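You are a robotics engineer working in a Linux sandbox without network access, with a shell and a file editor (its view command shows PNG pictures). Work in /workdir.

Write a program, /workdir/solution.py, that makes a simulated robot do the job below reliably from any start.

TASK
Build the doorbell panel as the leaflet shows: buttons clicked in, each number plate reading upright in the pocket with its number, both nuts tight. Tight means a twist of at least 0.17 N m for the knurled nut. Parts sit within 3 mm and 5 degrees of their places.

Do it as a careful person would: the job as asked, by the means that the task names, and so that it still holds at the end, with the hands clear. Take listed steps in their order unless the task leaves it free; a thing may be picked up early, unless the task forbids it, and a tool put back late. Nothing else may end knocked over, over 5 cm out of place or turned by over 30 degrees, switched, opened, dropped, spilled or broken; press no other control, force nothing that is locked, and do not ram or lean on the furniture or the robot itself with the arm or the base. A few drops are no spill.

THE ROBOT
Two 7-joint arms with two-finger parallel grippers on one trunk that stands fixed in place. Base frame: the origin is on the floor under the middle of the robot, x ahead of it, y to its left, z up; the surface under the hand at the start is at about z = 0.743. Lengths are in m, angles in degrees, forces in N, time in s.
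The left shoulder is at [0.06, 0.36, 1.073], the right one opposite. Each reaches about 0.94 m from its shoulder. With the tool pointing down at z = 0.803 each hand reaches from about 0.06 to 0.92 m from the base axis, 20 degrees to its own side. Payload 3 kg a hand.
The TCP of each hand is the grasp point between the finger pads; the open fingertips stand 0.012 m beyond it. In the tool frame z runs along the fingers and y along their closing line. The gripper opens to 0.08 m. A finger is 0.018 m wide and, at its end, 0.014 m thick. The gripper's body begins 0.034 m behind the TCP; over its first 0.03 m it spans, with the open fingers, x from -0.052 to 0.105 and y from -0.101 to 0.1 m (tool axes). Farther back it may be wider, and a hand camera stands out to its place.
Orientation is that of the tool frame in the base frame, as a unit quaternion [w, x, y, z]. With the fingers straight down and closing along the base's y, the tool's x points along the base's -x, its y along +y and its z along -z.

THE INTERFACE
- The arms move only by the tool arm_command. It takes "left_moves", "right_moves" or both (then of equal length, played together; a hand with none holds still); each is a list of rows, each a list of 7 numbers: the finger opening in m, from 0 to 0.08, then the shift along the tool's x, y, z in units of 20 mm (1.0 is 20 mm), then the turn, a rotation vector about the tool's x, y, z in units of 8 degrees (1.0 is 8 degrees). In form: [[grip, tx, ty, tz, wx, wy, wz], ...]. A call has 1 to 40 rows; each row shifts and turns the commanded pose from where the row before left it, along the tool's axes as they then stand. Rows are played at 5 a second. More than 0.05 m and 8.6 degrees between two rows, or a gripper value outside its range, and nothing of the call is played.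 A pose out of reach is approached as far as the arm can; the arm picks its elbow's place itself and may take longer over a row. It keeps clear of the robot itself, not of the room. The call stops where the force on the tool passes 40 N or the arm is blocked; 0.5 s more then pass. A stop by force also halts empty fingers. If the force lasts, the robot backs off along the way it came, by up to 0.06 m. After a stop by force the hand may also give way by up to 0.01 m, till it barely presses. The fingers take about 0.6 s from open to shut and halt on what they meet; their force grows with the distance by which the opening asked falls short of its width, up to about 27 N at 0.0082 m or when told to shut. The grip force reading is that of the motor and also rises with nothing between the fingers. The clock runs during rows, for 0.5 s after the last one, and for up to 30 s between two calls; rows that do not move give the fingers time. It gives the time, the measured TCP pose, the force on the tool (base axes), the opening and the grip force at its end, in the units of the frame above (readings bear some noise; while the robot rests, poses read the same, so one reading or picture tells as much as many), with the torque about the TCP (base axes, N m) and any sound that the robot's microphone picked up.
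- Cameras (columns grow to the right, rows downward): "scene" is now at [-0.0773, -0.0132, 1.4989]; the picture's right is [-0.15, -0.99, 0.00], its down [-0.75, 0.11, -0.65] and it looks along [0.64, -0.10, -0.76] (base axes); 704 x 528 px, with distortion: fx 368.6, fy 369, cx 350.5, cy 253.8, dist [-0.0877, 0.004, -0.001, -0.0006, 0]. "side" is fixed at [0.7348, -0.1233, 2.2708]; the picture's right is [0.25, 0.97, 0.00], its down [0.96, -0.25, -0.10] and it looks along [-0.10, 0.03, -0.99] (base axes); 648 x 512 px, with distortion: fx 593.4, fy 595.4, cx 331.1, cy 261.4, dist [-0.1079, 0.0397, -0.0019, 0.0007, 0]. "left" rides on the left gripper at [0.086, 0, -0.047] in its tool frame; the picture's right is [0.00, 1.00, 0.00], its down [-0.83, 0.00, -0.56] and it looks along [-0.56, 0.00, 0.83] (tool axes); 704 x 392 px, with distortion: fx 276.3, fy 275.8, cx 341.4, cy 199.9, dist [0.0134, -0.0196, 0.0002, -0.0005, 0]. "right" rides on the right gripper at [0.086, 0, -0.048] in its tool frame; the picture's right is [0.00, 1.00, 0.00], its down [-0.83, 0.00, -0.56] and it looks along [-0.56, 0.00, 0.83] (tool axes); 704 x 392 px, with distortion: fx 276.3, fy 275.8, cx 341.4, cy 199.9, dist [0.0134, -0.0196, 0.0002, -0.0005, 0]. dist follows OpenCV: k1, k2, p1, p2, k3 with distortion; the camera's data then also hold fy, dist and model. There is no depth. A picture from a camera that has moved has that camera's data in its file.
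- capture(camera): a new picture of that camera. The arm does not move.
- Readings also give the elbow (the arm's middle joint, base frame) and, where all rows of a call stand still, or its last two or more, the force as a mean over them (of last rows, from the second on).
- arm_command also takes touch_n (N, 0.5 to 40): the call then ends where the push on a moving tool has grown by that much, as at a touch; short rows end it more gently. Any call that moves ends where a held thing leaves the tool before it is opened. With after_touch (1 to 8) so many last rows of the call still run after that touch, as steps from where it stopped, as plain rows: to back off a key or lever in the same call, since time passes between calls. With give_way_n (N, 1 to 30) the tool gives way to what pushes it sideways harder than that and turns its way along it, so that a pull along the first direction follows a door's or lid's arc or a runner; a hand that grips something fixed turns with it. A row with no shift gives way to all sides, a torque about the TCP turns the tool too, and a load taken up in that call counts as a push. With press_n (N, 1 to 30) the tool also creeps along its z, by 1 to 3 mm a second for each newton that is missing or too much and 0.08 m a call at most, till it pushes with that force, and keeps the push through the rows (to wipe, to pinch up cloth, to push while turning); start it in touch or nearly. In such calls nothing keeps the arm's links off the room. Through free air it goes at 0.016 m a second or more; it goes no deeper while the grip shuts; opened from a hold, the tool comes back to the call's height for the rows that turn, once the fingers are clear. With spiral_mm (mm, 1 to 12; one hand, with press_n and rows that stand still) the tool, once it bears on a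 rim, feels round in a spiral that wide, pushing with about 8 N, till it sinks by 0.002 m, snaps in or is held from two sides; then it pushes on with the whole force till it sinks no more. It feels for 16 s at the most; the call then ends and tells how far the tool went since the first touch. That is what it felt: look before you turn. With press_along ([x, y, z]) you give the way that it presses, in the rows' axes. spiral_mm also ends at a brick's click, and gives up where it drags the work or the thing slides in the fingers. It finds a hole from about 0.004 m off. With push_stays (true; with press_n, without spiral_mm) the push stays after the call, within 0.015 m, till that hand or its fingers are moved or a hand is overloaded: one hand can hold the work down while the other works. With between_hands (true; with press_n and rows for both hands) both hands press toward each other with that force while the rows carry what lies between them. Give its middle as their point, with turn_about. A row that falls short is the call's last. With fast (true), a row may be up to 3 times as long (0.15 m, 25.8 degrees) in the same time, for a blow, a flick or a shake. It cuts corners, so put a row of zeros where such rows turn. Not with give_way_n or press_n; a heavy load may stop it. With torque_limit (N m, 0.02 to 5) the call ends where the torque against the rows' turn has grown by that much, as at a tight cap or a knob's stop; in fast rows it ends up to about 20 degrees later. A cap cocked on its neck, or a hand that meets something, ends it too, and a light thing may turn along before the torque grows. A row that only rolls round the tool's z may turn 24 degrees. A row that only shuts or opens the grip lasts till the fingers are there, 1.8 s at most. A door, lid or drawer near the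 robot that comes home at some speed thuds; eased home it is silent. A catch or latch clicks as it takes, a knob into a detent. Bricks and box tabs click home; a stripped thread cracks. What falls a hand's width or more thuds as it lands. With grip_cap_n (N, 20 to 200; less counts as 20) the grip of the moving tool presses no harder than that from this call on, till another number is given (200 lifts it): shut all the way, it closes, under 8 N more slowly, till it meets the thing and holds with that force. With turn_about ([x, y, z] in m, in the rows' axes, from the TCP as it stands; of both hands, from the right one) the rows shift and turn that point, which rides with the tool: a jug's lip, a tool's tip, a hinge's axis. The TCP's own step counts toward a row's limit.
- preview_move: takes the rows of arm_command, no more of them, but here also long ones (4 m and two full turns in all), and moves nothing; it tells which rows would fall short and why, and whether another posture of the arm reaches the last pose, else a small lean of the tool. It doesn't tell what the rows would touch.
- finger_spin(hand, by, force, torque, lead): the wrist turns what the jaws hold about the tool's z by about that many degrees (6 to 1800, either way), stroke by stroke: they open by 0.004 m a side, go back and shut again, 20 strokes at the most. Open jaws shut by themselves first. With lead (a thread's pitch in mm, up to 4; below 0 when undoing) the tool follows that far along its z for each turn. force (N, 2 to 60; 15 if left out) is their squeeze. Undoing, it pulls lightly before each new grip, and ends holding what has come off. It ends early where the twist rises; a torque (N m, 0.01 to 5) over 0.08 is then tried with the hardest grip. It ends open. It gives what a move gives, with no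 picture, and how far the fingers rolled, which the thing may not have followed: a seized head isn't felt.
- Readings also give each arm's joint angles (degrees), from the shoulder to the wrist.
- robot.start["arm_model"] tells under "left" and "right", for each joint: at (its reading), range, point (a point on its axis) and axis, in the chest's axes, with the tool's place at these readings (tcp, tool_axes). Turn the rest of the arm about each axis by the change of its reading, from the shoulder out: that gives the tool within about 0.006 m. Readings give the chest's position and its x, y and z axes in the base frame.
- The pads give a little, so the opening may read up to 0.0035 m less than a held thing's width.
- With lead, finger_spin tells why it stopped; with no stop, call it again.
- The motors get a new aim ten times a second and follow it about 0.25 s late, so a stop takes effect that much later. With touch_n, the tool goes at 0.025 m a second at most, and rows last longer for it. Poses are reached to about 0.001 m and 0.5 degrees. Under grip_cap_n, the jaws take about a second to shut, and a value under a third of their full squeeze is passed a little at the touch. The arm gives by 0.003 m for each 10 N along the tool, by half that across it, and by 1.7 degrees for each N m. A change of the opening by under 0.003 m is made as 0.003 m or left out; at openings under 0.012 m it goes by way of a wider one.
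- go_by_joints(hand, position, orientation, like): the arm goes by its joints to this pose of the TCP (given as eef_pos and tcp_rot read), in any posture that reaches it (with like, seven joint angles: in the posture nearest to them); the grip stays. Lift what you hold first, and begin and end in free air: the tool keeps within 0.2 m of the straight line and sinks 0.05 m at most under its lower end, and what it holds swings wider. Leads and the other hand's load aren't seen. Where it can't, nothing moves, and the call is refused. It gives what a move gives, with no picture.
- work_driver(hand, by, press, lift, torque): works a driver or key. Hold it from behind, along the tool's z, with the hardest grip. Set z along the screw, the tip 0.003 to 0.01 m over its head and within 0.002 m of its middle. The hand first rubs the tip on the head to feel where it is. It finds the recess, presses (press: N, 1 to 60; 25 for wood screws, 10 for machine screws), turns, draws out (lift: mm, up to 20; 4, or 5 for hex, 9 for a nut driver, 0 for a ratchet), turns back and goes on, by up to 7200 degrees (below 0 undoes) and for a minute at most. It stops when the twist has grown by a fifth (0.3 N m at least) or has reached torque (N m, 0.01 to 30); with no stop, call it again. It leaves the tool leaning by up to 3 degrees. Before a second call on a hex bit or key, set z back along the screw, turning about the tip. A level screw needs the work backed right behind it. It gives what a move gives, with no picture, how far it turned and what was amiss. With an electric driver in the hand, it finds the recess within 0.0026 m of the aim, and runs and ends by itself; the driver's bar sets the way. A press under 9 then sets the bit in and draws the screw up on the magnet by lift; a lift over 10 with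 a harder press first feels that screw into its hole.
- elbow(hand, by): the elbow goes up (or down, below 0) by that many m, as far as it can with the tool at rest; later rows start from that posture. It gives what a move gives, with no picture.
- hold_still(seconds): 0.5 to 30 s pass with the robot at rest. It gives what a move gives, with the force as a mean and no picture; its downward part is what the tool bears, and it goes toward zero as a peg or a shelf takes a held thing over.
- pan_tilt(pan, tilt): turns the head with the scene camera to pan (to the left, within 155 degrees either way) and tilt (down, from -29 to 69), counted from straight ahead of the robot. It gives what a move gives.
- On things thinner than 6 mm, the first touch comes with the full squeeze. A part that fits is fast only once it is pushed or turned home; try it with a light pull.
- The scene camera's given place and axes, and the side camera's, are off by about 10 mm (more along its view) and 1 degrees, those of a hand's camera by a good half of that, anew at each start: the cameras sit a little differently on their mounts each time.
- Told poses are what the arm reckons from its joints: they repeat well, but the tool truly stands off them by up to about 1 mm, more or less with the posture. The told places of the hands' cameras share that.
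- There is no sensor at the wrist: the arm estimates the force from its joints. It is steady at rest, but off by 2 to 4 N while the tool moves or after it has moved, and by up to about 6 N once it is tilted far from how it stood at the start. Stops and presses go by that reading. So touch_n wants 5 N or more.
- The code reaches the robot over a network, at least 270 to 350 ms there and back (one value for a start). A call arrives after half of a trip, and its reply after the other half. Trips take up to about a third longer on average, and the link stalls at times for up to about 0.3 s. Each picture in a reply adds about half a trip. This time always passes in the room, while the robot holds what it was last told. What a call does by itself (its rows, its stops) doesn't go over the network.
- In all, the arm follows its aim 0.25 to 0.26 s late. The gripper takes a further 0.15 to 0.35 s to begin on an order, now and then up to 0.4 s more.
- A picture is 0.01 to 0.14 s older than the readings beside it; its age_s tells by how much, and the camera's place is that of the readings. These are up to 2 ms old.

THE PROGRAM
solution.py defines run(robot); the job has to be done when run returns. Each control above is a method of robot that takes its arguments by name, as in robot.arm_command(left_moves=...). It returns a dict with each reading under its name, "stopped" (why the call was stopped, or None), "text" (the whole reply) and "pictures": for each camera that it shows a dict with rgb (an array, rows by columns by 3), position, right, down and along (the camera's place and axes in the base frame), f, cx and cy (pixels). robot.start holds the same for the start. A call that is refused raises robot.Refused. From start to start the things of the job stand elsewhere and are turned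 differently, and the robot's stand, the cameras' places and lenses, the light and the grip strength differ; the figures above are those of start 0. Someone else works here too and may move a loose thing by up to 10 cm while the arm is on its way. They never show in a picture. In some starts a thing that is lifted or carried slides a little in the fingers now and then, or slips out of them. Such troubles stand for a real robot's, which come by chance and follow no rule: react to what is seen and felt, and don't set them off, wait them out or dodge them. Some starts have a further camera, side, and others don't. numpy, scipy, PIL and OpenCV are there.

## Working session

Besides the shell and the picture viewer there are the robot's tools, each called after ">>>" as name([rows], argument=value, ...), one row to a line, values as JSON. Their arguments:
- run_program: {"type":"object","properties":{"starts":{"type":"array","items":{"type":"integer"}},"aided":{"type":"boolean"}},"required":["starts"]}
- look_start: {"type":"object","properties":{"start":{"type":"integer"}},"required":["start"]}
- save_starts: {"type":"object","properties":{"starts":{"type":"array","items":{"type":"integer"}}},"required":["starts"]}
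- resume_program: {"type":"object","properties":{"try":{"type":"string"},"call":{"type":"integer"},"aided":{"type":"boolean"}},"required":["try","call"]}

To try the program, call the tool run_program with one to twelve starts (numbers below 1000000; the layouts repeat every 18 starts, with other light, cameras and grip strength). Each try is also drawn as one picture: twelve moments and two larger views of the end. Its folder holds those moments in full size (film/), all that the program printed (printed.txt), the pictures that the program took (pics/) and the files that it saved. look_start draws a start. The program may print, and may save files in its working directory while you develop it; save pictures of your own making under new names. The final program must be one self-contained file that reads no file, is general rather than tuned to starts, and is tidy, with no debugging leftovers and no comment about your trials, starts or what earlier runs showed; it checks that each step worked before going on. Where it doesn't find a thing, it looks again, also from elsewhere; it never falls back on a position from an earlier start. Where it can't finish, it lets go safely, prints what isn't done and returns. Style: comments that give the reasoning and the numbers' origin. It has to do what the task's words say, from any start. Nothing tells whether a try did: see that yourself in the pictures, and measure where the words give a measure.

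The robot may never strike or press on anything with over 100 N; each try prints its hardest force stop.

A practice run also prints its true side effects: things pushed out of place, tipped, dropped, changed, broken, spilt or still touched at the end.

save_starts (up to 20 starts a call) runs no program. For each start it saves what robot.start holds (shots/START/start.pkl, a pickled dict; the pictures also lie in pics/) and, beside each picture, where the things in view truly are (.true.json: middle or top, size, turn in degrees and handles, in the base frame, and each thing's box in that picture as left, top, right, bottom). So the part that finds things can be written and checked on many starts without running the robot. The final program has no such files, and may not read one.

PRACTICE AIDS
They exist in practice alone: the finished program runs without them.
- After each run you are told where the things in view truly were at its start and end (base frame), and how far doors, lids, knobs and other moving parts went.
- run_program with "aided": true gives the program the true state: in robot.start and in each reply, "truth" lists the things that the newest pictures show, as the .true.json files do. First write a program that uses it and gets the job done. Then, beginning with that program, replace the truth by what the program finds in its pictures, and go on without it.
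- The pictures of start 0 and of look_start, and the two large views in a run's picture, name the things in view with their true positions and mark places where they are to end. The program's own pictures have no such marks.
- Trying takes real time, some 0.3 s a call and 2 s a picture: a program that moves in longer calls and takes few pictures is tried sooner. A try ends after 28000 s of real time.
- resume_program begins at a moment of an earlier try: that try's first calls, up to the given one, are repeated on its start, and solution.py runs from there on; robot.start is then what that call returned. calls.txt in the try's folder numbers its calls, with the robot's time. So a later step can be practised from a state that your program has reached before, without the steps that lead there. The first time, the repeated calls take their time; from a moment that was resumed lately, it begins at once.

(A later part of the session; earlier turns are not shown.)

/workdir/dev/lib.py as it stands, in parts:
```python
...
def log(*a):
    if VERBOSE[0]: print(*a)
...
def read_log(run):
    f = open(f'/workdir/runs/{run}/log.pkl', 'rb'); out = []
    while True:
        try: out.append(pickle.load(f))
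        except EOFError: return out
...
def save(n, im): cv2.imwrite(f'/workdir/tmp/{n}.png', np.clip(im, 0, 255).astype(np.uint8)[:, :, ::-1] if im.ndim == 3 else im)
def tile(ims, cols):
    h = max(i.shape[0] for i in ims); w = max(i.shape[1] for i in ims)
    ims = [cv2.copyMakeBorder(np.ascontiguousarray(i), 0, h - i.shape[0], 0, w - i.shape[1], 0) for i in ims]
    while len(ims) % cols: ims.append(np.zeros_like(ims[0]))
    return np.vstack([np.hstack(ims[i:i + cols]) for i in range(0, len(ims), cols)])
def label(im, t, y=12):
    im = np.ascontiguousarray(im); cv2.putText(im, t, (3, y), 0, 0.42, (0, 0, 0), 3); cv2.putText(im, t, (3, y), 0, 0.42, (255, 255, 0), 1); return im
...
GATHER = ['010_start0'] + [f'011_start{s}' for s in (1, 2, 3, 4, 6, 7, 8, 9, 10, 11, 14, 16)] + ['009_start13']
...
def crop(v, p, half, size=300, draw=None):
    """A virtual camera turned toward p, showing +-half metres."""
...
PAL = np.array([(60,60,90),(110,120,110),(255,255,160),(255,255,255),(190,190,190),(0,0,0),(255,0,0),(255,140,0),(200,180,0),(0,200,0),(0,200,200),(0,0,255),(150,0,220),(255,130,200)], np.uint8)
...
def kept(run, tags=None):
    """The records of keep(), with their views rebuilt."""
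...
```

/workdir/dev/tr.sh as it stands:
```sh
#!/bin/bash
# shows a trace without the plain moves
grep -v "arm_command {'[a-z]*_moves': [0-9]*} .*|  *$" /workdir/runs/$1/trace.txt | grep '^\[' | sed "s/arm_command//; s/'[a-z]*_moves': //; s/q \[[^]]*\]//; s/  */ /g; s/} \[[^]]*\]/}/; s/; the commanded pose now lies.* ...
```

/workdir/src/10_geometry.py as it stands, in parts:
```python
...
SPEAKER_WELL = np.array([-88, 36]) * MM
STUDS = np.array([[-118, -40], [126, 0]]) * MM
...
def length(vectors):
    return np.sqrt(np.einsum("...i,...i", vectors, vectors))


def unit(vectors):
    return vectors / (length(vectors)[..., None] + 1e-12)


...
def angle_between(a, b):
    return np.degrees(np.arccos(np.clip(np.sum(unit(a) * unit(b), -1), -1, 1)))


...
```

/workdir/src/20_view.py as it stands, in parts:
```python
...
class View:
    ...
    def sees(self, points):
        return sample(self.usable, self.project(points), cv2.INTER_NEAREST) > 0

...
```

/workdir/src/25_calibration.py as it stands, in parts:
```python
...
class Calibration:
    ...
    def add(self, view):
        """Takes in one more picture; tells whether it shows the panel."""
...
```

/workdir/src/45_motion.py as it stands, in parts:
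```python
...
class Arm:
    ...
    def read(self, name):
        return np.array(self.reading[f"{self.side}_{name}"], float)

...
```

View /workdir/start0/pics/000_scene.png

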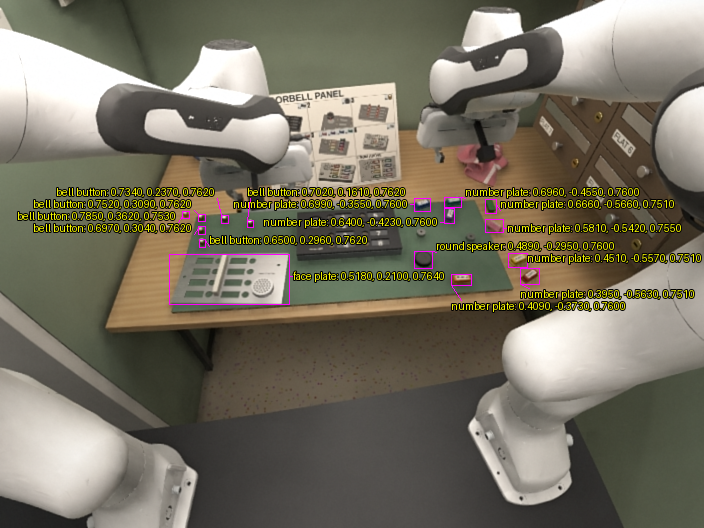

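```bash
cd /workdir && bash dev/tr.sh 021_start12 400 | grep -v "  find" | head -70; cat dev/m_nut.py
```

```text
[0 0s] === STEP 18 nut
[5 911s] inspect nut 2 [ 337. -186.9 -22.1] tilt 0 q 0.89 [(1.45, 0), (1.13, 43), (1.03, 43), (1.4, 6)]
[5 911s] PLAN nut right ('stage', 19, 10, np.float64(0.0386), 140)
[7 915s] last look edge 0.90 colour 0.57
[8 918s] {5, 'touch_n': 8} F [1.7, 2.6, 0.7] gap 0.0388 0.0 | 
[8 918s] at grasp [-0.6655 0.4801 -0.069 ] None
[11 922s] set down [ 0.02 -0.17 -0.0129] heading -19.999999999999996 tilt 0.2032718890102597
[13 929s] {4, 'touch_n': 6} F [0.7, 2.4, -2.6] gap 0.0238 39.8 | 
[21 943s] inspect nut 2 [ 19.1 -170.4 -22.2] tilt 0 q 0.88 [(1.43, 0), (1.2, 43), (1.22, 43), (1.4, 6)]
[21 943s] PLAN nut left ('direct', -39, 0, np.float64(0.0386), -15)
[23 948s] go_by_joints {'hand': 'left'} F [-0.8, 1.9, 2.7] gap 0.0384 0.0 | 
[25 950s] last look edge 0.87 colour 0.53
[26 953s] {5, 'touch_n': 8} F [-1.2, 0.6, 3.3] gap 0.0384 0.1 | 
[26 953s] at grasp [ 0.1903 0.3767 -0.018 ] None
[33 965s] {11, 'touch_n': 6} F [0.2, 0.9, 3.4] gap 0.0235 39.6 | {'stopped in row 11 (left hand)': "the force on the tool changed by as much as was asked"}
[33 965s] inserted nut short -0.4 [0.2005 0.7161]
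[35 1031s] finger_spin {'hand': 'left', 'by': 1800, 'lead': 1.0, 'torque': 0.3} F [0.0, 0.5, 2.5] gap 0.0371 0.2 | {'fingers rolled': '1130.0', 'strokes': '7'}
[35 1031s] spun [ 0.8146 0.8274 18.152 ]
[41 1045s] {8, 'touch_n': 6} F [0.1, 0.4, 3.7] gap 0.0133 0.1 | {'stopped in row 5 (left hand)': "the force on the tool changed by as much as was asked"}
[41 1045s] top 6 [ 0.2505 -0.3873 3.6525] None
[44 1050s] {4, 'touch_n': 8} F [0.1, 1.1, 3.4] gap 0.0343 0.0 | 
[45 1125s] finger_spin {'hand': 'left', 'by': 1800, 'lead': 1.0, 'torque': 0.3} F [0.4, 0.9, 2.7] gap 0.0384 0.0 | {'fingers rolled': '1085.0', 'strokes': '8'}
[45 1125s] spun [ 0.5359 -0.0808 14.1523]
[51 1138s] {8, 'touch_n': 6} F [-0.1, 1.2, 3.2] gap 0.0133 0.0 | {'stopped in row 7 (left hand)': "the force on the tool changed by as much as was asked"}
[51 1138s] top 6 [-0.291 1.0985 0.9527] None
[54 1143s] {4, 'touch_n': 8} F [-1.0, 0.5, 3.6] gap 0.0343 0.0 | 
[56 1148s] {11, 'torque_limit': 0.2} F [0.8, 0.1, 3.0] gap 0.0241 40.0 | 
[59 1152s] TWIST 0.2 turned -29.6 -0.02 0.29 0.16 0.04 0.0241 None
[62 1158s] {11, 'torque_limit': 0.45} F [-0.9, 0.5, 3.4] gap 0.0241 39.5 | 
[65 1162s] TWIST 0.45 turned -29.8 0.16 0.19 0.06 -0.05 0.0238 None
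[67 1216s] finger_spin {'hand': 'left', 'by': 1800, 'lead': 1.0, 'torque': 0.3} F [-0.1, 0.3, 2.7] gap 0.0384 0.1 | {'fingers rolled': '447.0', 'strokes': '6'}
[67 1216s] spun [ 0.1437 -0.3914 13.7526]
[73 1227s] {8, 'touch_n': 6} F [-0.4, 0.6, 3.7] gap 0.0133 0.1 | {'stopped in row 7 (left hand)': "the force on the tool changed by as much as was asked"}
[73 1227s] top 6 [-0.2618 -0.0012 0.8528] None
[76 1232s] {4, 'touch_n': 8} F [-0.6, 2.2, 3.7] gap 0.0343 0.0 | 
[78 1237s] {11, 'torque_limit': 0.2} F [-1.4, -1.7, 5.5] gap 0.0238 40.1 | 
[81 1241s] TWIST 0.2 turned -29.5 -0.1 0.44 0.25 0.04 0.0238 None
[84 1249s] {11, 'torque_limit': 0.45} F [-3.1, -1.7, 1.8] gap 0.0238 39.9 | 
[87 1253s] TWIST 0.45 turned -29.9 0.05 0.31 0.29 0.03 0.0238 None
[89 1319s] finger_spin {'hand': 'left', 'by': 1800, 'lead': 1.0, 'torque': 0.3} F [0.0, 0.4, 2.5] gap 0.0381 0.0 | {'fingers rolled': '584.0', 'strokes': '8'}
[89 1319s] spun [-0.1569 -0.299 16.4528]
[95 1332s] {8, 'touch_n': 6} F [-0.8, 2.1, 3.2] gap 0.0133 0.0 | {'stopped in row 7 (left hand)': "the force on the tool changed by as much as was asked"}
[95 1332s] top 6 [ 0.3407 -0.0852 1.0524] None
[98 1336s] {4, 'touch_n': 8} F [0.2, 0.2, 2.1] gap 0.034 0.1 | 
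[100 1341s] {11, 'torque_limit': 0.2} F [-0.2, 0.4, 2.6] gap 0.0235 39.9 | {'stopped in row 10 (left hand)': 'the torque grew by the amount asked; the commanded pose is now the measured one'}
[103 1346s] TWIST 0.2 turned -24.4 0.07 -0.06 0.15 -0.03 0.0235 stopped in row 10 (left hand): the torque grew by the amount asked; the commanded pose is now the measured one
[106 1352s] {11, 'torque_limit': 0.45} F [-0.4, -0.1, 2.6] gap 0.0238 40.1 | 
[109 1356s] TWIST 0.45 turned -29.6 0.14 0.34 0.29 0.07 0.0238 None
[111 1360s] === STEP 19 nut
[116 1369s] inspect nut 2 [ 462.6 -154.2 -31. ] tilt 0 q 0.76 [(1.24, 0), (0.97, 180), (0.82, 43), (1.17, 6)]
[116 1369s] PLAN nut right ('direct', -3, 0, np.float64(0.0386), 90)
[118 1373s] last look edge 0.71 colour 0.42
[119 1376s] {5, 'touch_n': 8} F [-0.3, 1.0, 0.5] gap 0.0384 0.0 | 
[119 1376s] at grasp [ 0.3759 -0.3824 -0.379 ] None
[126 1391s] {11, 'touch_n': 6} F [1.0, 1.3, -1.2] gap 0.0241 40.3 | {'stopped in row 10 (right hand)': "the force on the tool changed by as much as was asked"}
[126 1391s] inserted nut short -0.6 [-0.2269 -0.1247]
[128 1456s] finger_spin {'hand': 'right', 'by': 1800, 'lead': 1.0, 'torque': 0.3} F [1.4, -0.3, -1.6] gap 0.0384 0.0 | {'fingers rolled': '1100.0', 'strokes': '7'}
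[128 1456s] spun [-0.1658 -0.0337 16.1063]
[129 1456s] NOWAY here 0.041 there 0.045 spare -1.015 unreached at 2/27 [ 60. 32. -34. 116. 28. 40. 120.] | box15 0.045 row 2/3 sphere 19 at [0.11 0. 0.08] from [ 0.1258 -0. 0.0266] to [0.126 0. 0.0455] [ 58. 36. -31. 116. 31. 37. 118.] [array([ 27., 28., 0., 118., 0., 34., -61.]), array([ 66., 37., -40., 116., 36., 41., -85.]), array([-13., 37., 40., 116., -36., 41., -38.])] -110.46168707514286 8
[129 1456s] TROUBLE the right arm finds no clear way
[134 1468s] inspect nut 2 [127.2 1.8 8. ] tilt 0 q 0.49 [(0.83, 180), (0.88, 0), (0.81, 43), (0.91, 2)]
[136 1473s] inspect nut 3 [127.9 1.9 8.3] tilt 0 q 0.55 [(0.97, 0), (0.85, 43), (0.92, 43), (0.77, 43), (0.77, 43), (0.98, 2)]
[138 1479s] inspect nut 4 [127.2 0.8 11.4] tilt 1 q 0.56 [(0.82, 0), (0.81, 180), (0.73, 43), (0.71, 43), (0.74, 43), (0.89, 1)]
[138 1479s] PLAN nut right ('direct', 80, 0, np.float64(0.0386), 81)
[140 1482s] last look edge 0.24 colour 0.08
[141 1484s] {5, 'touch_n': 8} F [2.2, 0.7, 0.8] gap 0.0388 0.0 | 
[141 1484s] at grasp [-0.504 0.0404 0.3402] None
[148 1495s] {11, 'touch_n': 6} F [0.0, -9.7, -8.4] gap 0.0231 40.2 | 
[148 1495s] inserted nut short -3.3 [ 0.0591 -0.6676]
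[150 1561s] finger_spin {'hand': 'right', 'by': 1800, 'lead': 1.0, 'torque': 0.3} F [0.1, 0.5, -1.3] gap 0.0364 0.0 | {'fingers rolled': '1090.0', 'strokes': '7'}
def run(robot):
    st = _pickle.load(open('/workdir/runs/011_start4/log.pkl', 'rb'))[2]; d = _pickle.load(open('/workdir/runs/011_start4/prep.pkl', 'rb'))
    now = robot.hold_still(seconds=0.5); robot.start = st
    a = Arm(robot, 'right', Room(), d['cal']['right'][0]); a.calibration.values = d['cal']['right'][1]; a.reading = now; a.commanded = a.told
    a.grip = 0.036
    g = aim([*STUDS[1], .0225], 100); a.glide(g); keep('nut', Part(NUT, g), [a.look()])
    def trial(name, limit, step, total=72, shut=True, at=g, **more):
        a.glide(at)
        if shut: a.set_grip(0)
        n = int(total / abs(step))
        r = a.call('arm_command', right_moves=[[a.grip, 0, 0, 0, 0, 0, step / 8]] * n, torque_limit=limit, **more)
        log('TW', name, limit, step, 'turned %.0f' % (heading(a.tool) - heading(at)), a.read('moment')[2], a.read('finger_gap'), a.read('grasp_force'), bool(r['stopped']))
        a.set_grip(0.034); a.glide(g)
        if shut: keep('nut', Part(NUT, g), [a.look()])
        return bool(r['stopped'])
    for step in (4, 23):
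        for limit in (0.03, 0.06, 0.1, 0.15):
            if not trial('free', limit, step, shut=False): break
    for step in (4, 23):
        for limit in (0.1, 0.14, 0.17, 0.2, 0.24, 0.3, 0.4):
            if not trial('held', limit, step): break
    for name, at in (('deep', shift(z=-0.004) @ g), ('shallow', shift(z=0.004) @ g), ('off', g @ shift(0.004))):
        for limit in (0.14, 0.17, 0.2, 0.24, 0.3, 0.4):
            if not trial(name, limit, 8, 48, at=at, **({'turn_about': [-0.004, 0, 0]} if name == 'off' else {})): break
    for limit in (0.05, 0.08, 0.11, 0.14, 0.17, 0.2, 0.24):
        if not trial('undo', limit, -2, 40): break
```

```bash
cd /workdir && cat > tmp/q.py <<'EOF'
exec(open('/workdir/dev/lib.py').read())
for run in ['021_start12','019_start4','018_start4','017_start4','016_start4','015_start4','014_start4','020_start7','020_start4']:
    try: L=read_log(run)
    except Exception as e: print(run,e); continue
    for n,k,o in L:
        if n=='finger_spin' and not isinstance(o,str):
            t=o['text']; print(run,k,'|',o['stopped'],'|',[l for l in t.splitlines() if not any(l.startswith(s) for s in ('left_','right_','chest','head','time'))])
EOF
python3 tmp/q.py | cut -c1-420
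```

```text
021_start12 {'hand': 'left', 'by': 1800, 'lead': 1.0, 'torque': 0.3} | None | ['fingers rolled: 1130.0', 'strokes: 7']
021_start12 {'hand': 'left', 'by': 1800, 'lead': 1.0, 'torque': 0.3} | the twist at the wrist rose to the torque asked for | ['fingers rolled: 1085.0', 'strokes: 8', 'stopped: the twist at the wrist rose to the torque asked for']
021_start12 {'hand': 'left', 'by': 1800, 'lead': 1.0, 'torque': 0.3} | the twist at the wrist rose to the torque asked for | ['fingers rolled: 447.0', 'strokes: 6', 'stopped: the twist at the wrist rose to the torque asked for']
021_start12 {'hand': 'left', 'by': 1800, 'lead': 1.0, 'torque': 0.3} | the twist at the wrist rose to the torque asked for | ['fingers rolled: 584.0', 'strokes: 8', 'stopped: the twist at the wrist rose to the torque asked for']
021_start12 {'hand': 'right', 'by': 1800, 'lead': 1.0, 'torque': 0.3} | None | ['fingers rolled: 1100.0', 'strokes: 7']
021_start12 {'hand': 'right', 'by': 1800, 'lead': 1.0, 'torque': 0.3} | None | ['fingers rolled: 1090.0', 'strokes: 7']
017_start4 {'hand': 'right', 'by': 720, 'lead': 1.0, 'torque': 0.25} | None | ['stops so far: 4, the hardest at 57 N', 'fingers rolled: 720.0', 'strokes: 5']
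017_start4 {'hand': 'right', 'by': 720, 'lead': 1.0, 'torque': 0.25} | None | ['stops so far: 4, the hardest at 57 N', 'fingers rolled: 720.0', 'strokes: 5']
017_start4 {'hand': 'right', 'by': 1800, 'lead': 1.0, 'torque': 0.25} | None | ['stops so far: 4, the hardest at 57 N', 'fingers rolled: 634.0', 'strokes: 7']
016_start4 {'hand': 'right', 'by': 360, 'lead': 1.0, 'torque': 0.25} | None | ['stops so far: 4, the hardest at 57 N', 'fingers rolled: 360.0', 'strokes: 3']
020_start7 {'hand': 'right', 'by': 1440, 'lead': 1.0, 'torque': 0.3} | None | ['stops so far: 2, the hardest at 40 N', 'fingers rolled: 1020.0', 'strokes: 7']
020_start4 {'hand': 'right', 'by': 1440, 'lead': 1.0, 'torque': 0.3} | None | ['fingers rolled: 1010.0', 'strokes: 7']
```

```bash
cd /workdir && cat > tmp/q.py <<'EOF'
exec(open('/workdir/dev/lib.py').read())
for run in GATHER+['020_start12','020_start1','020_start7','020_start4','009_start9']:
    f=open(f'/workdir/runs/{run}/log.pkl','rb'); known={}; out=[]; i=0; last=None; names=set()
    while True:
        try: n,k,o=pickle.load(f)
        except EOFError: break
        i+=1
        if isinstance(o,str): continue
        if 'left_eef_pos' in o: last=o
        for t in o.get('truth') or []:
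            names.add(t.get('name'))
            if i==1 and run==GATHER[0] and len(known)<1: print(t)
            if 'centre' not in t: continue
            key=t.get('id',t.get('name')); c=np.array(t['centre'])
            L=known.setdefault(key,[])
            if i==1: L.append(c); continue
            d=min([length(c-q) for q in L],default=9)
            if d>0.008:
                L.append(c)
                if len(out)<3: out.append('%d t=%.0f %s %s d=%.0f L%s R%s'%(i,last['time_s'],key,c,d*1000,np.round(last['left_eef_pos'],2),np.round(last['right_eef_pos'],2)))
    print(run,out)
print(names)
EOF
python3 tmp/q.py | cut -c1-420
```

```text
{'name': 'round speaker', 'centre': [0.489, -0.295, 0.76], 'size': [0.046, 0.046, 0.016], 'yaw': -134.0, 'tilt': 0, 'foot_top_z': [0.752, 0.768]}
010_start0 []
011_start1 []
011_start2 []
011_start3 []
011_start4 []
011_start6 []
011_start7 []
011_start8 []
011_start9 []
011_start10 []
011_start11 []
011_start14 []
011_start16 []
009_start13 []
020_start12 ['83 t=136 round speaker [ 0.396 -0.16   0.786] d=20 L[0.39 0.45 1.02] R[ 0.4  -0.16  0.8 ]', '84 t=140 round speaker [0.634 0.119 0.821] d=368 L[0.39 0.45 1.02] R[0.63 0.12 0.83]', '85 t=142 round speaker [0.634 0.119 0.804] d=17 L[0.39 0.45 1.02] R[0.63 0.12 0.82]']
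020_start1 ['85 t=138 round speaker [ 0.5   -0.307  0.772] d=20 L[0.39 0.42 1.02] R[ 0.5  -0.31  0.78]', '86 t=140 round speaker [ 0.511 -0.284  0.752] d=25 L[0.39 0.42 1.02] R[ 0.52 -0.25  0.84]', '107 t=177 round speaker [ 0.511 -0.284  0.773] d=21 L[0.39 0.42 1.02] R[ 0.51 -0.28  0.78]']
020_start7 ['82 t=131 round speaker [ 0.468 -0.359  0.769] d=20 L[0.4  0.36 1.02] R[ 0.47 -0.36  0.78]', '83 t=137 round speaker [0.681 0.057 0.804] d=469 L[0.4  0.36 1.02] R[0.68 0.06 0.82]', '84 t=138 round speaker [0.681 0.057 0.787] d=17 L[0.4  0.36 1.02] R[0.68 0.06 0.8 ]']
020_start4 ['83 t=139 round speaker [ 0.441 -0.099  0.785] d=20 L[0.37 0.5  1.02] R[ 0.44 -0.1   0.8 ]', '84 t=143 round speaker [0.618 0.205 0.82 ] d=354 L[0.37 0.5  1.02] R[0.62 0.21 0.83]', '85 t=145 round speaker [0.618 0.205 0.803] d=17 L[0.37 0.5  1.02] R[0.62 0.21 0.81]']
009_start9 []
{'round speaker', 'face plate', 'number plate', 'bell button'}
```

```bash
cd /workdir && for r in 020_start12 020_start1 020_start7 020_start4; do echo == $r; bash dev/tr.sh $r 200 | grep -E "TROUBLE|gone|spiral |NOWAY|REFUSED|STEP (0|1|9|17|18|19) "; done; cat > tmp/q.py <<'EOF'
exec(open('/workdir/dev/lib.py').read())
for run in ['020_start12','012_start3']:
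    f=open(f'/workdir/runs/{run}/log.pkl','rb'); known={}; out=[]; i=0; last=None
    while True:
        try: n,k,o=pickle.load(f)
        except EOFError: break
        i+=1
        if isinstance(o,str): continue
        if 'left_eef_pos' in o: last=o
        for t in o.get('truth') or []:
            if 'centre' not in t: continue
            key=t.get('name'); c=np.array(t['centre']); L=known.setdefault(key,[])
            if i==1: L.append(c); continue
            d=min([length(c-q) for q in L],default=9)
            if d>0.008:
                L.append(c); h=min(length(c-np.array(last[s+'_eef_pos'])) for s in ('left','right'))
                if h>0.03: print(run,'%d t=%.0f %s %s d=%.0f hand %.0f'%(i,last['time_s'],key,c,d*1000,h*1000))
EOF
python3 tmp/q.py | head -20
```

```text
== 020_start12
[71 112s] === STEP 0 speaker
[93 155s] === STEP 1 button
[101 170s] TROUBLE the button has been moved
[106 178s] gone button [-0.2175 0.1114 -0.0208] [-0.9534] [1.0479]
[207 358s] spiral short -1.3 [1.1521 1.997 ]
[266 462s] TROUBLE the fingers met something on their way to the button
[289 506s] === STEP 9 plate 1
[297 522s] TROUBLE the fingers met something on their way to the plate 1
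[315 560s] spiral short 0.3 [1.0412 0.3059]
[486 858s] === STEP 17 face plate
[502 890s] spiral short 0.4 [0.9832 0.6919]
[509 900s] === STEP 18 nut
[541 962s] spiral short -0.9 [0.1735 1.2506]
[549 1036s] TROUBLE the nut doesn't run down
[568 1093s] spiral short 11.2 [3.2899 1.9655]
[569 1110s] spiral short 9.7 [6.8524 3.2726]
[570 1110s] TROUBLE the nut doesn't go into its place
[592 1164s] spiral short 10.9 [1.0387 0.8367]
[593 1181s] spiral short 9.9 [2.0765 3.1649]
[594 1181s] TROUBLE the nut doesn't go into its place
[608 1207s] TROUBLE the nut isn't where it was
[624 1251s] spiral short 10.8 [ 3.4956 -0.6788]
[625 1268s] spiral short 8.8 [-0.0967 -0.9863]
[626 1268s] TROUBLE the nut doesn't go into its place
[650 1325s] spiral short 8.9 [ 0.0192 -2.7846]
[651 1342s] spiral short 8.4 [ 1.0052 -2.2583]
[652 1342s] TROUBLE the nut doesn't go into its place
[674 1396s] spiral short 10.3 [3.8313 1.7367]
[675 1413s] spiral short 8.1 [2.2932 2.9913]
[676 1413s] TROUBLE the nut doesn't go into its place
== 020_start1
[73 116s] === STEP 0 speaker
[87 146s] TROUBLE the speaker isn't in the fingers
[111 189s] spiral short 5.9 [ 0.6239 -0.4313]
[112 195s] spiral short 6.3 [ 0.8632 -1.0584]
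[113 195s] TROUBLE the speaker doesn't go into its place
[144 252s] === STEP 1 button
[160 287s] spiral short -1.2 [-0.2027 -0.7542]
[185 331s] spiral short -0.6 [ 0.4686 -0.9884]
[296 516s] TROUBLE the button isn't in the fingers
[336 610s] spiral short -0.1 [ 0.9645 -0.3355]
[369 667s] === STEP 9 plate 1
[370 668s] REFUSED go_by_joints it found no way there; nothing moved
[555 1000s] === STEP 17 face plate
[579 1041s] === STEP 18 nut
[597 1075s] spiral short -0.8 [ 0.1256 -0.0904]
[605 1147s] TROUBLE the nut doesn't run down
[638 1208s] TROUBLE the nut isn't in the fingers
[667 1326s] === STEP 19 nut
[728 1457s] spiral short -0.6 [2.66 0.1356]
[736 1531s] TROUBLE the nut doesn't run down
[750 1564s] TROUBLE the fingers met something on their way to the nut
[768 1601s] spiral short -1.8 [5.6238 1.2773]
== 020_start7
[71 110s] === STEP 0 speaker
[86 147s] spiral short -0.4 [ 0.8148 -0.9389]
[93 157s] === STEP 1 button
[131 227s] spiral short -3.1 [-0.7619 0.3602]
[271 462s] === STEP 9 plate 1
[279 478s] TROUBLE the fingers met something on their way to the plate 1
[287 495s] TROUBLE the fingers met something on their way to the plate 1
[303 526s] spiral short 0.0 [-0.4507 -0.1228]
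[325 581s] spiral short 1.0 [ 0.9731 -2.1089]
[347 624s] spiral short -0.2 [ 0.3615 -2.071 ]
[369 665s] spiral short 0.2 [ 0.489 -1.5859]
[391 708s] spiral short -0.1 [ 0.3683 -2.263 ]
[413 746s] spiral short 1.4 [-0.0329 -1.0849]
[435 789s] spiral short 0.2 [-0.3289 -2.0616]
[476 870s] spiral short -0.2 [-0.0387 -1.4185]
[483 880s] === STEP 17 face plate
[499 911s] spiral short 5.8 [-0.5397 1.0272]
[500 914s] spiral short 0.2 [-1.3553 -0.4196]
[507 924s] === STEP 18 nut
[515 941s] TROUBLE the fingers met something on their way to the nut
[531 971s] spiral short -1.4 [ 0.1293 -2.1528]
[539 1044s] TROUBLE the nut doesn't run down
[549 1064s] TROUBLE the nut isn't where it was
[565 1111s] spiral short 10.1 [-3.5734 0.0049]
[566 1128s] spiral short 9.3 [-0.0089 0.7174]
[567 1128s] TROUBLE the nut doesn't go into its place
[588 1181s] spiral short 10.7 [-1.2066 -3.7204]
[589 1198s] spiral short 9.8 [-1.7328 -6.657 ]
[590 1198s] TROUBLE the nut doesn't go into its place
[611 1251s] spiral short 10.7 [0.4736 3.2405]
[612 1268s] spiral short 9.7 [-0.2523 0.292 ]
[613 1268s] TROUBLE the nut doesn't go into its place
[634 1320s] spiral short 9.3 [-2.7235 -1.2176]
[635 1337s] spiral short 8.5 [ 0.4416 -0.5288]
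[636 1337s] TROUBLE the nut doesn't go into its place
== 020_start4
[71 115s] === STEP 0 speaker
[87 154s] spiral short -0.5 [ 0.2243 -0.7774]
[94 164s] === STEP 1 button
[176 310s] spiral short -0.6 [ 0.9636 -0.2794]
[199 355s] spiral short -0.2 [-0.3102 -1.2478]
[290 521s] === STEP 9 plate 1
[365 668s] spiral short -0.7 [ 1.5265 -0.5552]
[387 714s] spiral short 0.1 [ 0.8181 -0.1325]
[480 877s] === STEP 17 face plate
[498 916s] spiral short 0.4 [-0.4802 1.488 ]
[505 926s] === STEP 18 nut
[521 957s] spiral short -0.7 [ 0.3136 -0.2632]
[529 1029s] TROUBLE the nut doesn't run down
[546 1075s] spiral short 9.7 [ 1.5976 -1.1573]
[547 1092s] spiral short 9.0 [ 4.9457 -0.3314]
[548 1092s] TROUBLE the nut doesn't go into its place
[564 1122s] TROUBLE the fingers met something on their way to the nut
[573 1140s] TROUBLE the nut isn't where it was
[580 1153s] TROUBLE the fingers met something on their way to the nut
[588 1166s] TROUBLE the fingers met something on their way to the nut
[596 1180s] TROUBLE the fingers met something on their way to the nut
020_start12 101 t=170 bell button [0.703 0.307 0.768] d=38 hand 74
020_start12 498 t=876 face plate [0.498 0.343 0.79 ] d=20 hand 30
020_start12 499 t=880 face plate [0.595 0.033 0.844] d=329 hand 30
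020_start12 500 t=882 face plate [0.596 0.033 0.827] d=17 hand 30
020_start12 503 t=890 face plate [0.595 0.031 0.8  ] d=10 hand 30
012_start3 20 t=42 bell button [0.773 0.259 0.759] d=42 hand 89
012_start3 21 t=42 bell button [0.779 0.267 0.759] d=10 hand 96
```

```bash
cd /workdir && for r in 020_start12 020_start1 020_start7 020_start4; do echo == $r; grep -E "\] (top|inserted) " runs/$r/trace.txt | sed -E 's/^\[[0-9]+ [0-9]+s\] //; s/top ([0-9]+) \[ *[-0-9.e]+ +[-0-9.e]+ +([-0-9.]{1,4})[0-9e]* *\] (.*)/t\1:\2 \3/; s/inserted (.*) short ([-0-9.]+).*/\n\1 \2/; s/None//' | tr -d '\n' | sed -E 's/(speaker|button|plate|face|nut)/| \1/g' | cut -c1-900; echo; grep -c "'heard'" runs/$r/trace.txt; grep -o "'heard': '[^']*'" runs/$r/trace.txt | sort | uniq -c; done
```

```text
== 020_start12
| speaker -0.0t6:0.29 | button -0.6t6:1.68 t30:0.68 snap| button -0.7t6:1.69 t30:0.29 snap| button -1.7t6:1.6 t30:0.29 snap| button -1.0t6:1.70 t30:0.30 snap| button 2.9t6:1.72 t30:-0.2 snap| button -0.3t6:1.53 t30:-0.1 snap| button -0.8t6:1.43 t30:-0.2 snap| button -1.1t6:1.64 t30:0.54 snap| plate 1 6.5t6:0.60 | plate 2 -0.3t6:0.40 | plate 3 1.1t6:0.47 | plate 4 0.1t6:0.19 | plate 5 0.7t6:0.40 | plate 6 0.0t6:0.30 | plate 7 0.7t6:0.00 | plate 8 0.2t6:0.30 | face | plate 10.3t6:0.44 | nut 10.5t6:4.05 | nut 12.4| nut 11.9| nut 11.6| nut 11.3| nut 10.8

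8
      8 'heard': 'snap'
== 020_start1
| speaker 11.6| speaker 0.1t6:0.37 | button 4.4t6:1.40 t30:-0.0 snap| button 3.2t6:1.38 t30:-0.0 snap| button -0.7t6:1.26 t30:-0.2 snap| button -0.7t6:1.35 t30:-0.3 snap| button -0.4t6:1.42 t30:-0.0 snap| button -0.4t6:1.60 t30:0.20 | button 2.9t6:1.72 t30:-0.2 snap| button -1.0t6:1.57 t30:-0.1 snap| plate 1 0.4t6:0.29 | plate 2 0.4t6:0.25 | plate 3 0.6t6:0.11 | plate 4 -0.1t6:-0.0 | plate 5 -0.9t6:0.29 | plate 6 0.2t6:0.26 | plate 7 0.4t6:0.32 | plate 8 0.0t6:0.18 | face | plate 0.9t6:-0.0 | nut 10.5t6:4.08 | nut -2.9t6:0.54 | nut 10.6t6:3.61 | nut 5.6t6:0.94 

7
      7 'heard': 'snap'
== 020_start7
| speaker 4.5t6:0.79 | button -1.5t6:1.21 t30:-0.4 snap| button 3.4t6:1.30 t30:-0.4 snap| button -0.9t6:0.89 t30:-0.7 snap| button -0.2t6:0.98 t30:-0.6 snap| button -0.2t6:1.38 t30:-0.0 snap| button -1.2t6:1.37 t30:-0.3 snap| button -0.4t6:1.36 t30:-0.2 snap| button -1.2t6:1.45 t30:-0.3 snap| plate 1 5.9t6:0.43 | plate 2 4.4t6:0.54 | plate 3 6.0t6:0.44 | plate 4 5.5t6:0.55 | plate 5 5.8t6:0.58 | plate 6 5.1t6:0.49 | plate 7 6.4t6:0.29 | plate 8 5.1t6:0.40 | face | plate 19.5t6:-0.2 | nut 9.8t6:4.09 | nut 12.5| nut 12.0| nut 11.9| nut 11.4

8
      8 'heard': 'snap'
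== 020_start4
| speaker 3.6t6:0.19 | button -0.5t6:1.64 t30:0.34 snap| button -0.7t6:1.63 t30:0.53 snap| button -0.4t6:1.71 t30:0.21 snap| button 3.3t6:1.50 t30:0.40 snap| button 3.4t6:1.56 t30:0.37 snap| button -0.2t6:1.65 t30:-0.1 snap| button -0.2t6:1.64 t30:0.44 snap| button -0.6t6:1.62 t30:0.22 snap| plate 1 0.2t6:0.25 | plate 2 -0.1t6:-0.0 | plate 3 4.5t6:-0.0 | plate 4 4.9t6:0.01 | plate 5 0.1t6:-0.0 | plate 6 0.3t6:-0.0 | plate 7 0.1t6:0.06 | plate 8 -0.3t6:-0.0 | face | plate 11.1t6:0.34 | nut 9.5t6:3.77 | nut 12.6

8
      8 'heard': 'snap'
```

```bash
cd /workdir && for r in 020_start12 020_start1 020_start7 020_start4; do grep -h "legibility" runs/$r/trace.txt | awk '{printf "%.2f ", $4}'; echo; done; grep -h "spiral_mm" runs/020_start{4,7}/trace.txt | sed -E "s/q \[[^]]*\]//; s/arm_command//; s/\} \[[^]]*\]/}/" | cut -c1-330 | head -24
```

```text
-0.69 0.69 0.55 -0.62 0.56 0.59 -0.60 -0.61 -0.60 -0.50 
-0.69 -0.68 -0.64 -0.62 0.62 0.59 0.52 -0.70 0.54 
0.70 0.68 0.67 -0.70 -0.65 -0.63 -0.66 -0.63 -0.74 -0.65 -0.55 
-0.75 0.72 -0.64 0.52 0.62 0.55 -0.57 -0.67 0.55 
[87 154s]      {'right_moves': 3, 'press_n': 10, 'spiral_mm': 3} F [-2.9, -0.1, -0.3] gap 0.0448 24.1  | {'the right tool went since the first touch': '[-0.0009, -0.0009, 0.0]', 'stopped in row 3 (right hand)': 'it sank and bears again, or is held from two sides; the commanded pose is now the measured one'}
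[176 310s]      {'left_moves': 3, 'press_n': 10, 'spiral_mm': 3} F [-0.1, -0.7, 0.5] gap 0.0151 23.5  | {'the left tool went since the first touch': '[-0.0012, -0.0003, 0.0]', 'stopped in row 3 (left hand)': 'it sank and bears again, or is held from two sides; the commanded pose is now the measured one'}
[199 355s]      {'left_moves': 3, 'press_n': 10, 'spiral_mm': 3} F [0.2, -0.6, -0.3] gap 0.0148 23.8  | {'the left tool went since the first touch': '[-0.0021, 0.0001, -0.0037]', 'stopped in row 3 (left hand)': 'it sank and bears again, or is held from two sides; the commanded pose is now the measured one'}
[365 668s]      {'right_moves': 3, 'press_n': 10, 'spiral_mm': 3} F [-1.2, 0.4, -0.3] gap 0.0174 24.1  | {'the right tool went since the first touch': '[-0.001, -0.0012, -0.0047]', 'stopped in row 3 (right hand)': 'it sank and bears again, or is held from two sides; the commanded pose is now the measured one'}
[387 714s]      {'right_moves': 3, 'press_n': 10, 'spiral_mm': 3} F [-0.4, 0.4, 0.6] gap 0.0174 24.5  | {'the right tool went since the first touch': '[0.0, -0.0008, -0.0046]', 'stopped in row 3 (right hand)': 'it sank and bears again, or is held from two sides; the commanded pose is now the measured one'}
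[498 916s]      {'left_moves': 3, 'press_n': 10, 'spiral_mm': 3} F [-1.1, -1.5, -2.3] gap 0.0129 24.1  | {'the left tool went since the first touch': '[0.0017, 0.0017, -0.0103]', 'stopped in row 3 (left hand)': 'it sank and bears again, or is held from two sides; the commanded pose is now the measured one'}
[521 957s]      {'right_moves': 3, 'press_n': 10, 'spiral_mm': 3} F [-0.8, -0.5, 0.6] gap 0.0232 24.0  | {'the right tool went since the first touch': '[-0.0011, -0.0006, -0.0103]', 'stopped in row 3 (right hand)': 'it sank and bears again, or is held from two sides; the commanded pose is now the measured one'}
[546 1075s]      {'right_moves': 3, 'press_n': 10, 'spiral_mm': 3} F [0.2, -4.6, 9.3] gap 0.0235 23.3  | {'the right tool went since the first touch': '[-0.0008, -0.0018, -0.0029]'}
[547 1092s]      {'right_moves': 3, 'press_n': 10, 'spiral_mm': 3} F [2.7, 0.3, 6.6] gap 0.0235 23.8  | {'the right tool went since the first touch': '[0.001, -0.0033, -0.0004]'}
[86 147s]      {'right_moves': 3, 'press_n': 10, 'spiral_mm': 3} F [0.5, 1.1, -0.6] gap 0.0444 31.1  | {'the right tool went since the first touch': '[-0.0011, -0.0012, 0.0002]', 'stopped in row 3 (right hand)': 'it sank and bears again, or is held from two sides; the commanded pose is now the measured one'}
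[131 227s]      {'left_moves': 3, 'press_n': 10, 'spiral_mm': 3} F [0.5, 0.0, 2.7] gap 0.015 30.9  | {'the left tool went since the first touch': '[-0.0001, 0.0004, -0.0063]', 'stopped in row 3 (left hand)': 'it sank and bears again, or is held from two sides; the commanded pose is now the measured one'}
[303 526s]      {'right_moves': 3, 'press_n': 10, 'spiral_mm': 3} F [-0.2, -0.1, 0.8] gap 0.0172 30.7  | {'the right tool went since the first touch': '[0.0005, -0.0009, -0.0052]', 'stopped in row 3 (right hand)': 'it sank and bears again, or is held from two sides; the commanded pose is now the measured one'}
[325 581s]      {'right_moves': 3, 'press_n': 10, 'spiral_mm': 3} F [1.1, 1.5, 6.7] gap 0.0172 30.9  | {'the right tool went since the first touch': '[-0.0022, -0.0006, 0.0]'}
[347 624s]      {'right_moves': 3, 'press_n': 10, 'spiral_mm': 3} F [-0.5, 0.3, 2.4] gap 0.0172 31.2  | {'the right tool went since the first touch': '[-0.003, -0.0007, -0.0059]', 'stopped in row 3 (right hand)': 'it sank and bears again, or is held from two sides; the commanded pose is now the measured one'}
[369 665s]      {'right_moves': 3, 'press_n': 10, 'spiral_mm': 3} F [-1.9, -0.8, 1.1] gap 0.0172 31.2  | {'the right tool went since the first touch': '[-0.001, -0.001, -0.0049]', 'stopped in row 3 (right hand)': 'the force on the tool passed its limit at 40 N (the readings are from after the stop); the commanded pose is now the
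[391 708s]      {'right_moves': 3, 'press_n': 10, 'spiral_mm': 3} F [-0.4, -1.8, 0.9] gap 0.0172 31.3  | {'the right tool went since the first touch': '[-0.0027, -0.0005, -0.0059]', 'stopped in row 3 (right hand)': 'it sank and bears again, or is held from two sides; the commanded pose is now the measured one'}
[413 746s]      {'right_moves': 3, 'press_n': 10, 'spiral_mm': 3} F [-0.4, 0.6, -2.3] gap 0.0207 30.9  | {'the right tool went since the first touch': '[-0.0007, 0.0002, -0.0035]', 'stopped in row 3 (right hand)': 'the force on the tool passed its limit at 40 N (the readings are from after the stop); the commanded pose is now th
[435 789s]      {'right_moves': 3, 'press_n': 10, 'spiral_mm': 3} F [-0.5, -0.6, 0.2] gap 0.0172 30.7  | {'the right tool went since the first touch': '[-0.0029, -0.0006, -0.0059]', 'stopped in row 3 (right hand)': 'it sank and bears again, or is held from two sides; the commanded pose is now the measured one'}
[476 870s]      {'right_moves': 3, 'press_n': 10, 'spiral_mm': 3} F [-1.4, 0.5, 2.1] gap 0.0172 31.2  | {'the right tool went since the first touch': '[-0.001, -0.0007, -0.0053]', 'stopped in row 3 (right hand)': 'it sank and bears again, or is held from two sides; the commanded pose is now the measured one'}
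[499 911s]      {'left_moves': 3, 'press_n': 10, 'spiral_mm': 3} F [-0.3, 1.3, -1.7] gap 0.0128 31.1  | {'the left tool went since the first touch': '[-0.0011, 0.0004, -0.0092]', 'stopped in row 3 (left hand)': 'it sank and bears again, or is held from two sides; the commanded pose is now the measured one'}
[500 914s]      {'left_moves': 3, 'press_n': 10, 'spiral_mm': 3} F [1.1, 0.6, -3.1] gap 0.0128 31.1  | {'the left tool went since the first touch': '[-0.0014, 0.0012, -0.0054]', 'stopped in row 3 (left hand)': 'it sank and bears again, or is held from two sides; the commanded pose is now the measured one'}
[531 971s]      {'right_moves': 3, 'press_n': 10, 'spiral_mm': 3} F [1.2, 0.5, 1.5] gap 0.0231 30.9  | {'the right tool went since the first touch': '[0.0002, -0.0024, -0.0112]', 'stopped in row 3 (right hand)': 'it sank and bears again, or is held from two sides; the commanded pose is now the measured one'}
[565 1111s]      {'right_moves': 3, 'press_n': 10, 'spiral_mm': 3} F [-3.8, -0.5, 7.0] gap 0.0231 31.0  | {'the right tool went since the first touch': '[0.0001, 0.0032, -0.0023]'}
[566 1128s]      {'right_moves': 3, 'press_n': 10, 'spiral_mm': 3} F [2.1, 1.2, 9.2] gap 0.0233 30.6  | {'the right tool went since the first touch': '[0.0004, -0.0034, -0.0007]'}
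```

```bash
cd /workdir && cat > tmp/q.py <<'EOF'
exec(open('/workdir/dev/lib.py').read())
R=kept('020_start1',('inspect',))
for r in R:
    if r['name'] in('speaker','button','nut'): print(r['n'],r['name'],(r['frame'][:3,3]*1000).round(),round(angle_between(r['frame'][:3,2],Z)),end=' | ')
EOF
python3 tmp/q.py; echo; grep -E "^\[(84|85|86|87|293|294|295|296|635|636|637|638) " runs/020_start1/trace.txt | sed -E "s/q \[[^]]*\]//; s/arm_command//" | cut -c1-240
```

```text
78 speaker [ 291. -167.  -22.] 0 | 100 speaker [ 269. -154.  -22.] 0 | 127 speaker [  20. -146.  -22.] 0 | 149 button [-239.   84.  -21.] 0 | 174 button [-281.   28.  -21.] 0 | 197 button [-331.   12.  -21.] 0 | 219 button [-303.  103.  -21.] 0 | 241 button [-344.  111.  -21.] 0 | 265 button [-415.  111.  -21.] 0 | 287 button [-436.   74.  -21.] 0 | 305 button [-461.  143.  -31.] 90 | 325 button [  69. -171.  -21.] 0 | 351 button [-368.   61.  -21.] 0 | 586 nut [404. -67. -22.] 0 | 614 nut [419.  27. -29.] 16 | 629 nut [  -5. -174.  -22.] 0 | 649 nut [-118.  -40.   12.] 1 | 682 nut [  30. -152.  -22.] 180 | 702 nut [  17. -173.  -18.] 90 | 717 nut [  69. -167.  -22.] 0 | 747 nut [131.   2.   8.] 0 | 757 nut [129.  -0.  14.] 1 | 
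[84 138s]      {'right_moves': 3} [0.4994, -0.3068, 0.7832] F [1.0, -1.2, 0.0] gap 0.0442 42.5  | 
[85 140s]      {'right_moves': 21} [0.5233, -0.249, 0.8377] F [-0.2, -2.8, -0.1] gap 0.0342 0.1  | {'stopped in row 6 (right hand)': 'the held thing left the tool; the commanded pose is now the measured one'}
[86 145s]      {'right_moves': 17} [0.664, 0.0894, 0.8187] F [0.3, -0.4, -0.1] gap 0.0 31.8  | 
[87 146s]      {'right_moves': 3} [0.6641, 0.0894, 0.8016] F [-0.8, -1.8, -0.4] gap 0.0 31.5  | 
[87 146s] TROUBLE the speaker isn't in the fingers
[293 509s]      {'left_moves': 3} [0.6683, 0.4399, 0.7834] F [1.2, 1.4, -2.2] gap 0.0147 43.1  | 
[294 511s]      {'left_moves': 23} [0.6583, 0.3289, 0.8372] F [0.8, 1.4, 0.0] gap 0.0 30.7  | {'stopped in row 8 (left hand)': 'the held thing left the tool; the commanded pose is now the measured one'}
[295 515s]      {'left_moves': 17} [0.6253, -0.0508, 0.8184] F [1.6, 1.3, -0.2] gap 0.0 30.5  | 
[296 516s]      {'left_moves': 3} [0.6255, -0.05, 0.8007] F [0.4, 1.5, -0.1] gap 0.0 30.1  | 
[296 516s] TROUBLE the button isn't in the fingers
[635 1203s]      {'right_moves': 3} [0.4641, -0.0131, 0.785] F [-0.5, -1.9, -0.6] gap 0.0231 43.1  | 
[636 1205s]      {'right_moves': 11} [0.4962, 0.0201, 0.8412] F [-0.4, -1.0, 0.0] gap 0.0 33.2  | {'stopped in row 5 (right hand)': 'the held thing left the tool; the commanded pose is now the measured one'}
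[637 1207s]      {'right_moves': 6} [0.5861, 0.113, 0.8397] F [0.3, -2.2, -0.3] gap 0.0 32.7  | 
[638 1208s]      {'right_moves': 3} [0.5867, 0.1129, 0.8228] F [0.2, -2.4, -2.4] gap 0.0 33.4  | 
[638 1208s] TROUBLE the nut isn't in the fingers
```

```bash
cd /workdir && cat > tmp/q.py <<'EOF'
exec(open('/workdir/dev/lib.py').read())
ims=[]
R=kept('020_start1',('final','hover'))
v=[r for r in R if r['tag']=='final'][0]['views'][0]; ims+=[v.rgb,PAL[v.label_map]]
v=[r for r in R if r['tag']=='hover' and r['name']=='button'][1]['views'][0]; ims+=[v.rgb,PAL[v.label_map]]
R=kept('020_start12',('final',))
v=R[0]['views'][1]; ims+=[v.rgb,PAL[v.label_map]]
save('a',tile(ims,2))
EOF
python3 tmp/q.py
```

```text
(no output)
```

View /workdir/tmp/a.png

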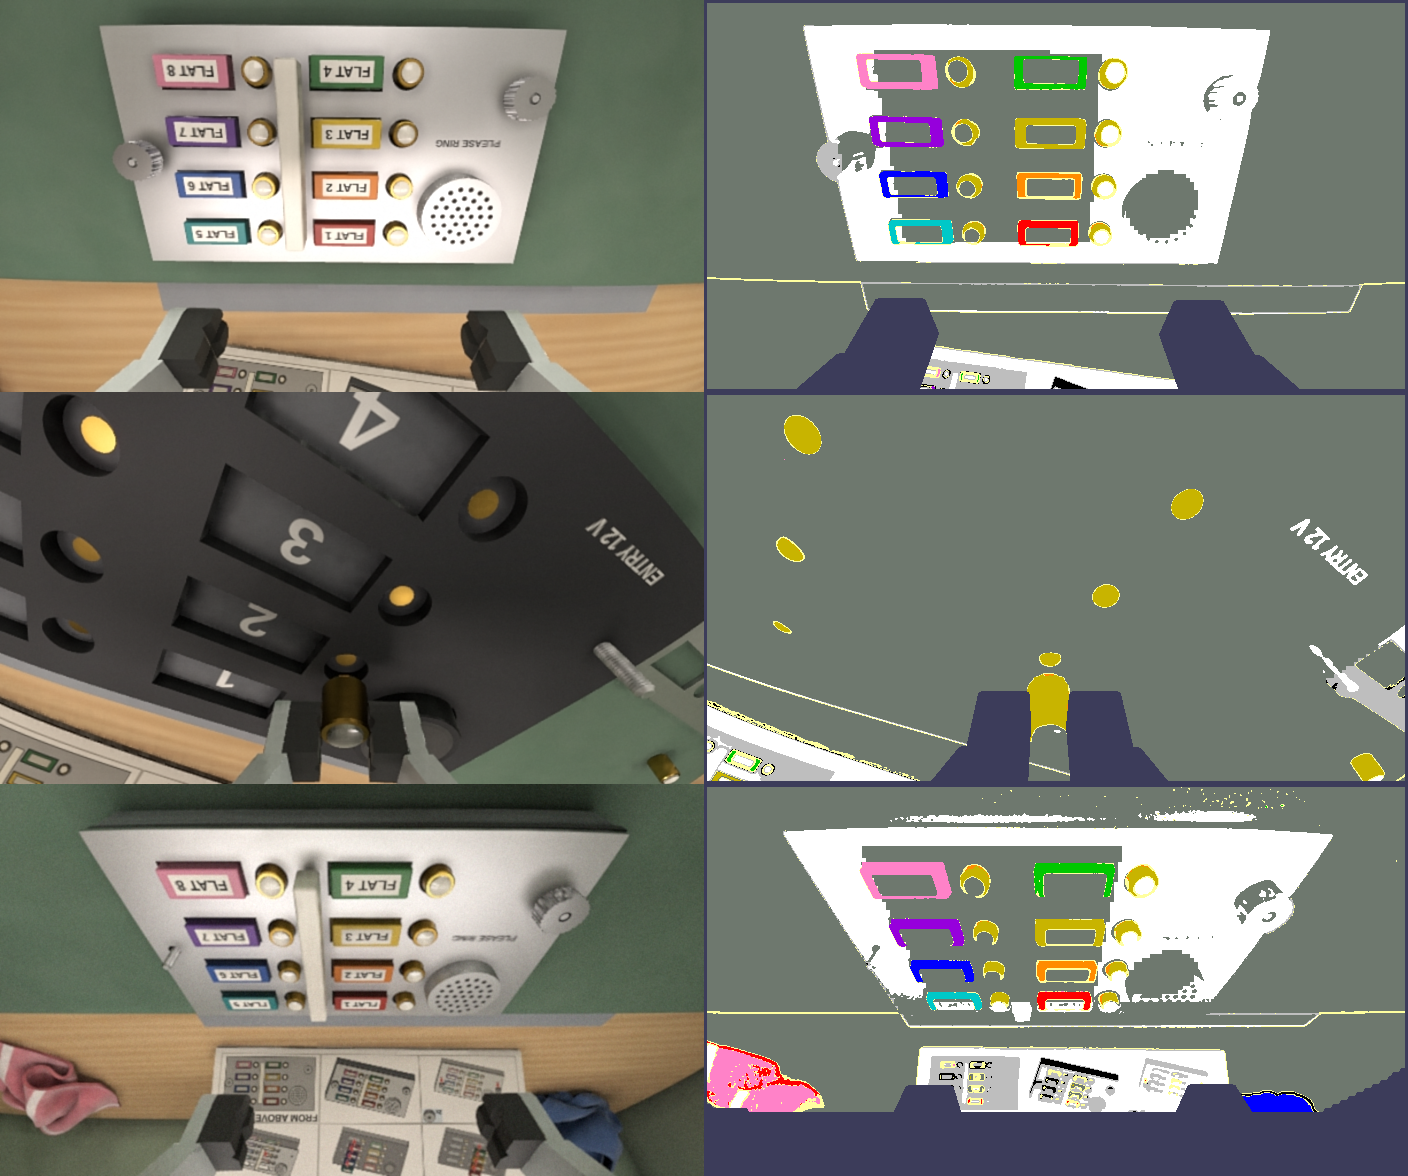

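```bash
cd /workdir && cat > tmp/q.py <<'EOF'
exec(open('/workdir/dev/lib.py').read())
ims=[]
for run in ['020_start1','020_start4','020_start7','020_start12']:
    R=kept(run); p=np.array([*SPEAKER_WELL,0.005])
    n0=[r['n'] for r in R if r['name']=='button'][0]; n1=[r['n'] for r in R if r['name']=='face plate' and r['tag']=='hover'][0]
    V=[v for r in R for v in r['views'] if n0<v.n<n1 and v.sees(p+.035*np.array([X,-X,Y,-Y])).all()]
    V.sort(key=lambda v:-unit(v.eye-p)[2])
    for v in (V[0],V[3],V[8]): ims.append(label(crop(v,p,.06,230),'%.2f %.2f'%(length(v.eye-p),unit(v.eye-p)[2])))
    r=[r for r in R if r['name']=='speaker'][0]; ims.append(crop(r['views'][0],r['frame'][:3,3],.06,230))
    v=[r for r in R if r['tag']=='final'][0]['views'][0]
    for s in STUDS[:1]: ims.append(crop(v,[*s,.01],.05,230))
save('a',tile(ims,5))
EOF
python3 tmp/q.py
```

```text
Traceback (most recent call last):
  File "/workdir/tmp/q.py", line 8, in <module>
    for v in (V[0],V[3],V[8]): ims.append(label(crop(v,p,.06,230),'%.2f %.2f'%(length(v.eye-p),unit(v.eye-p)[2])))
                        ~^^^
IndexError: list index out of range
```

```bash
cd /workdir && sed -i 's/(V\[0\],V\[3\],V\[8\])/(V[0],V[len(V)\/\/3],V[2*len(V)\/\/3])/' tmp/q.py && python3 tmp/q.py
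```

```text
(no output)
```

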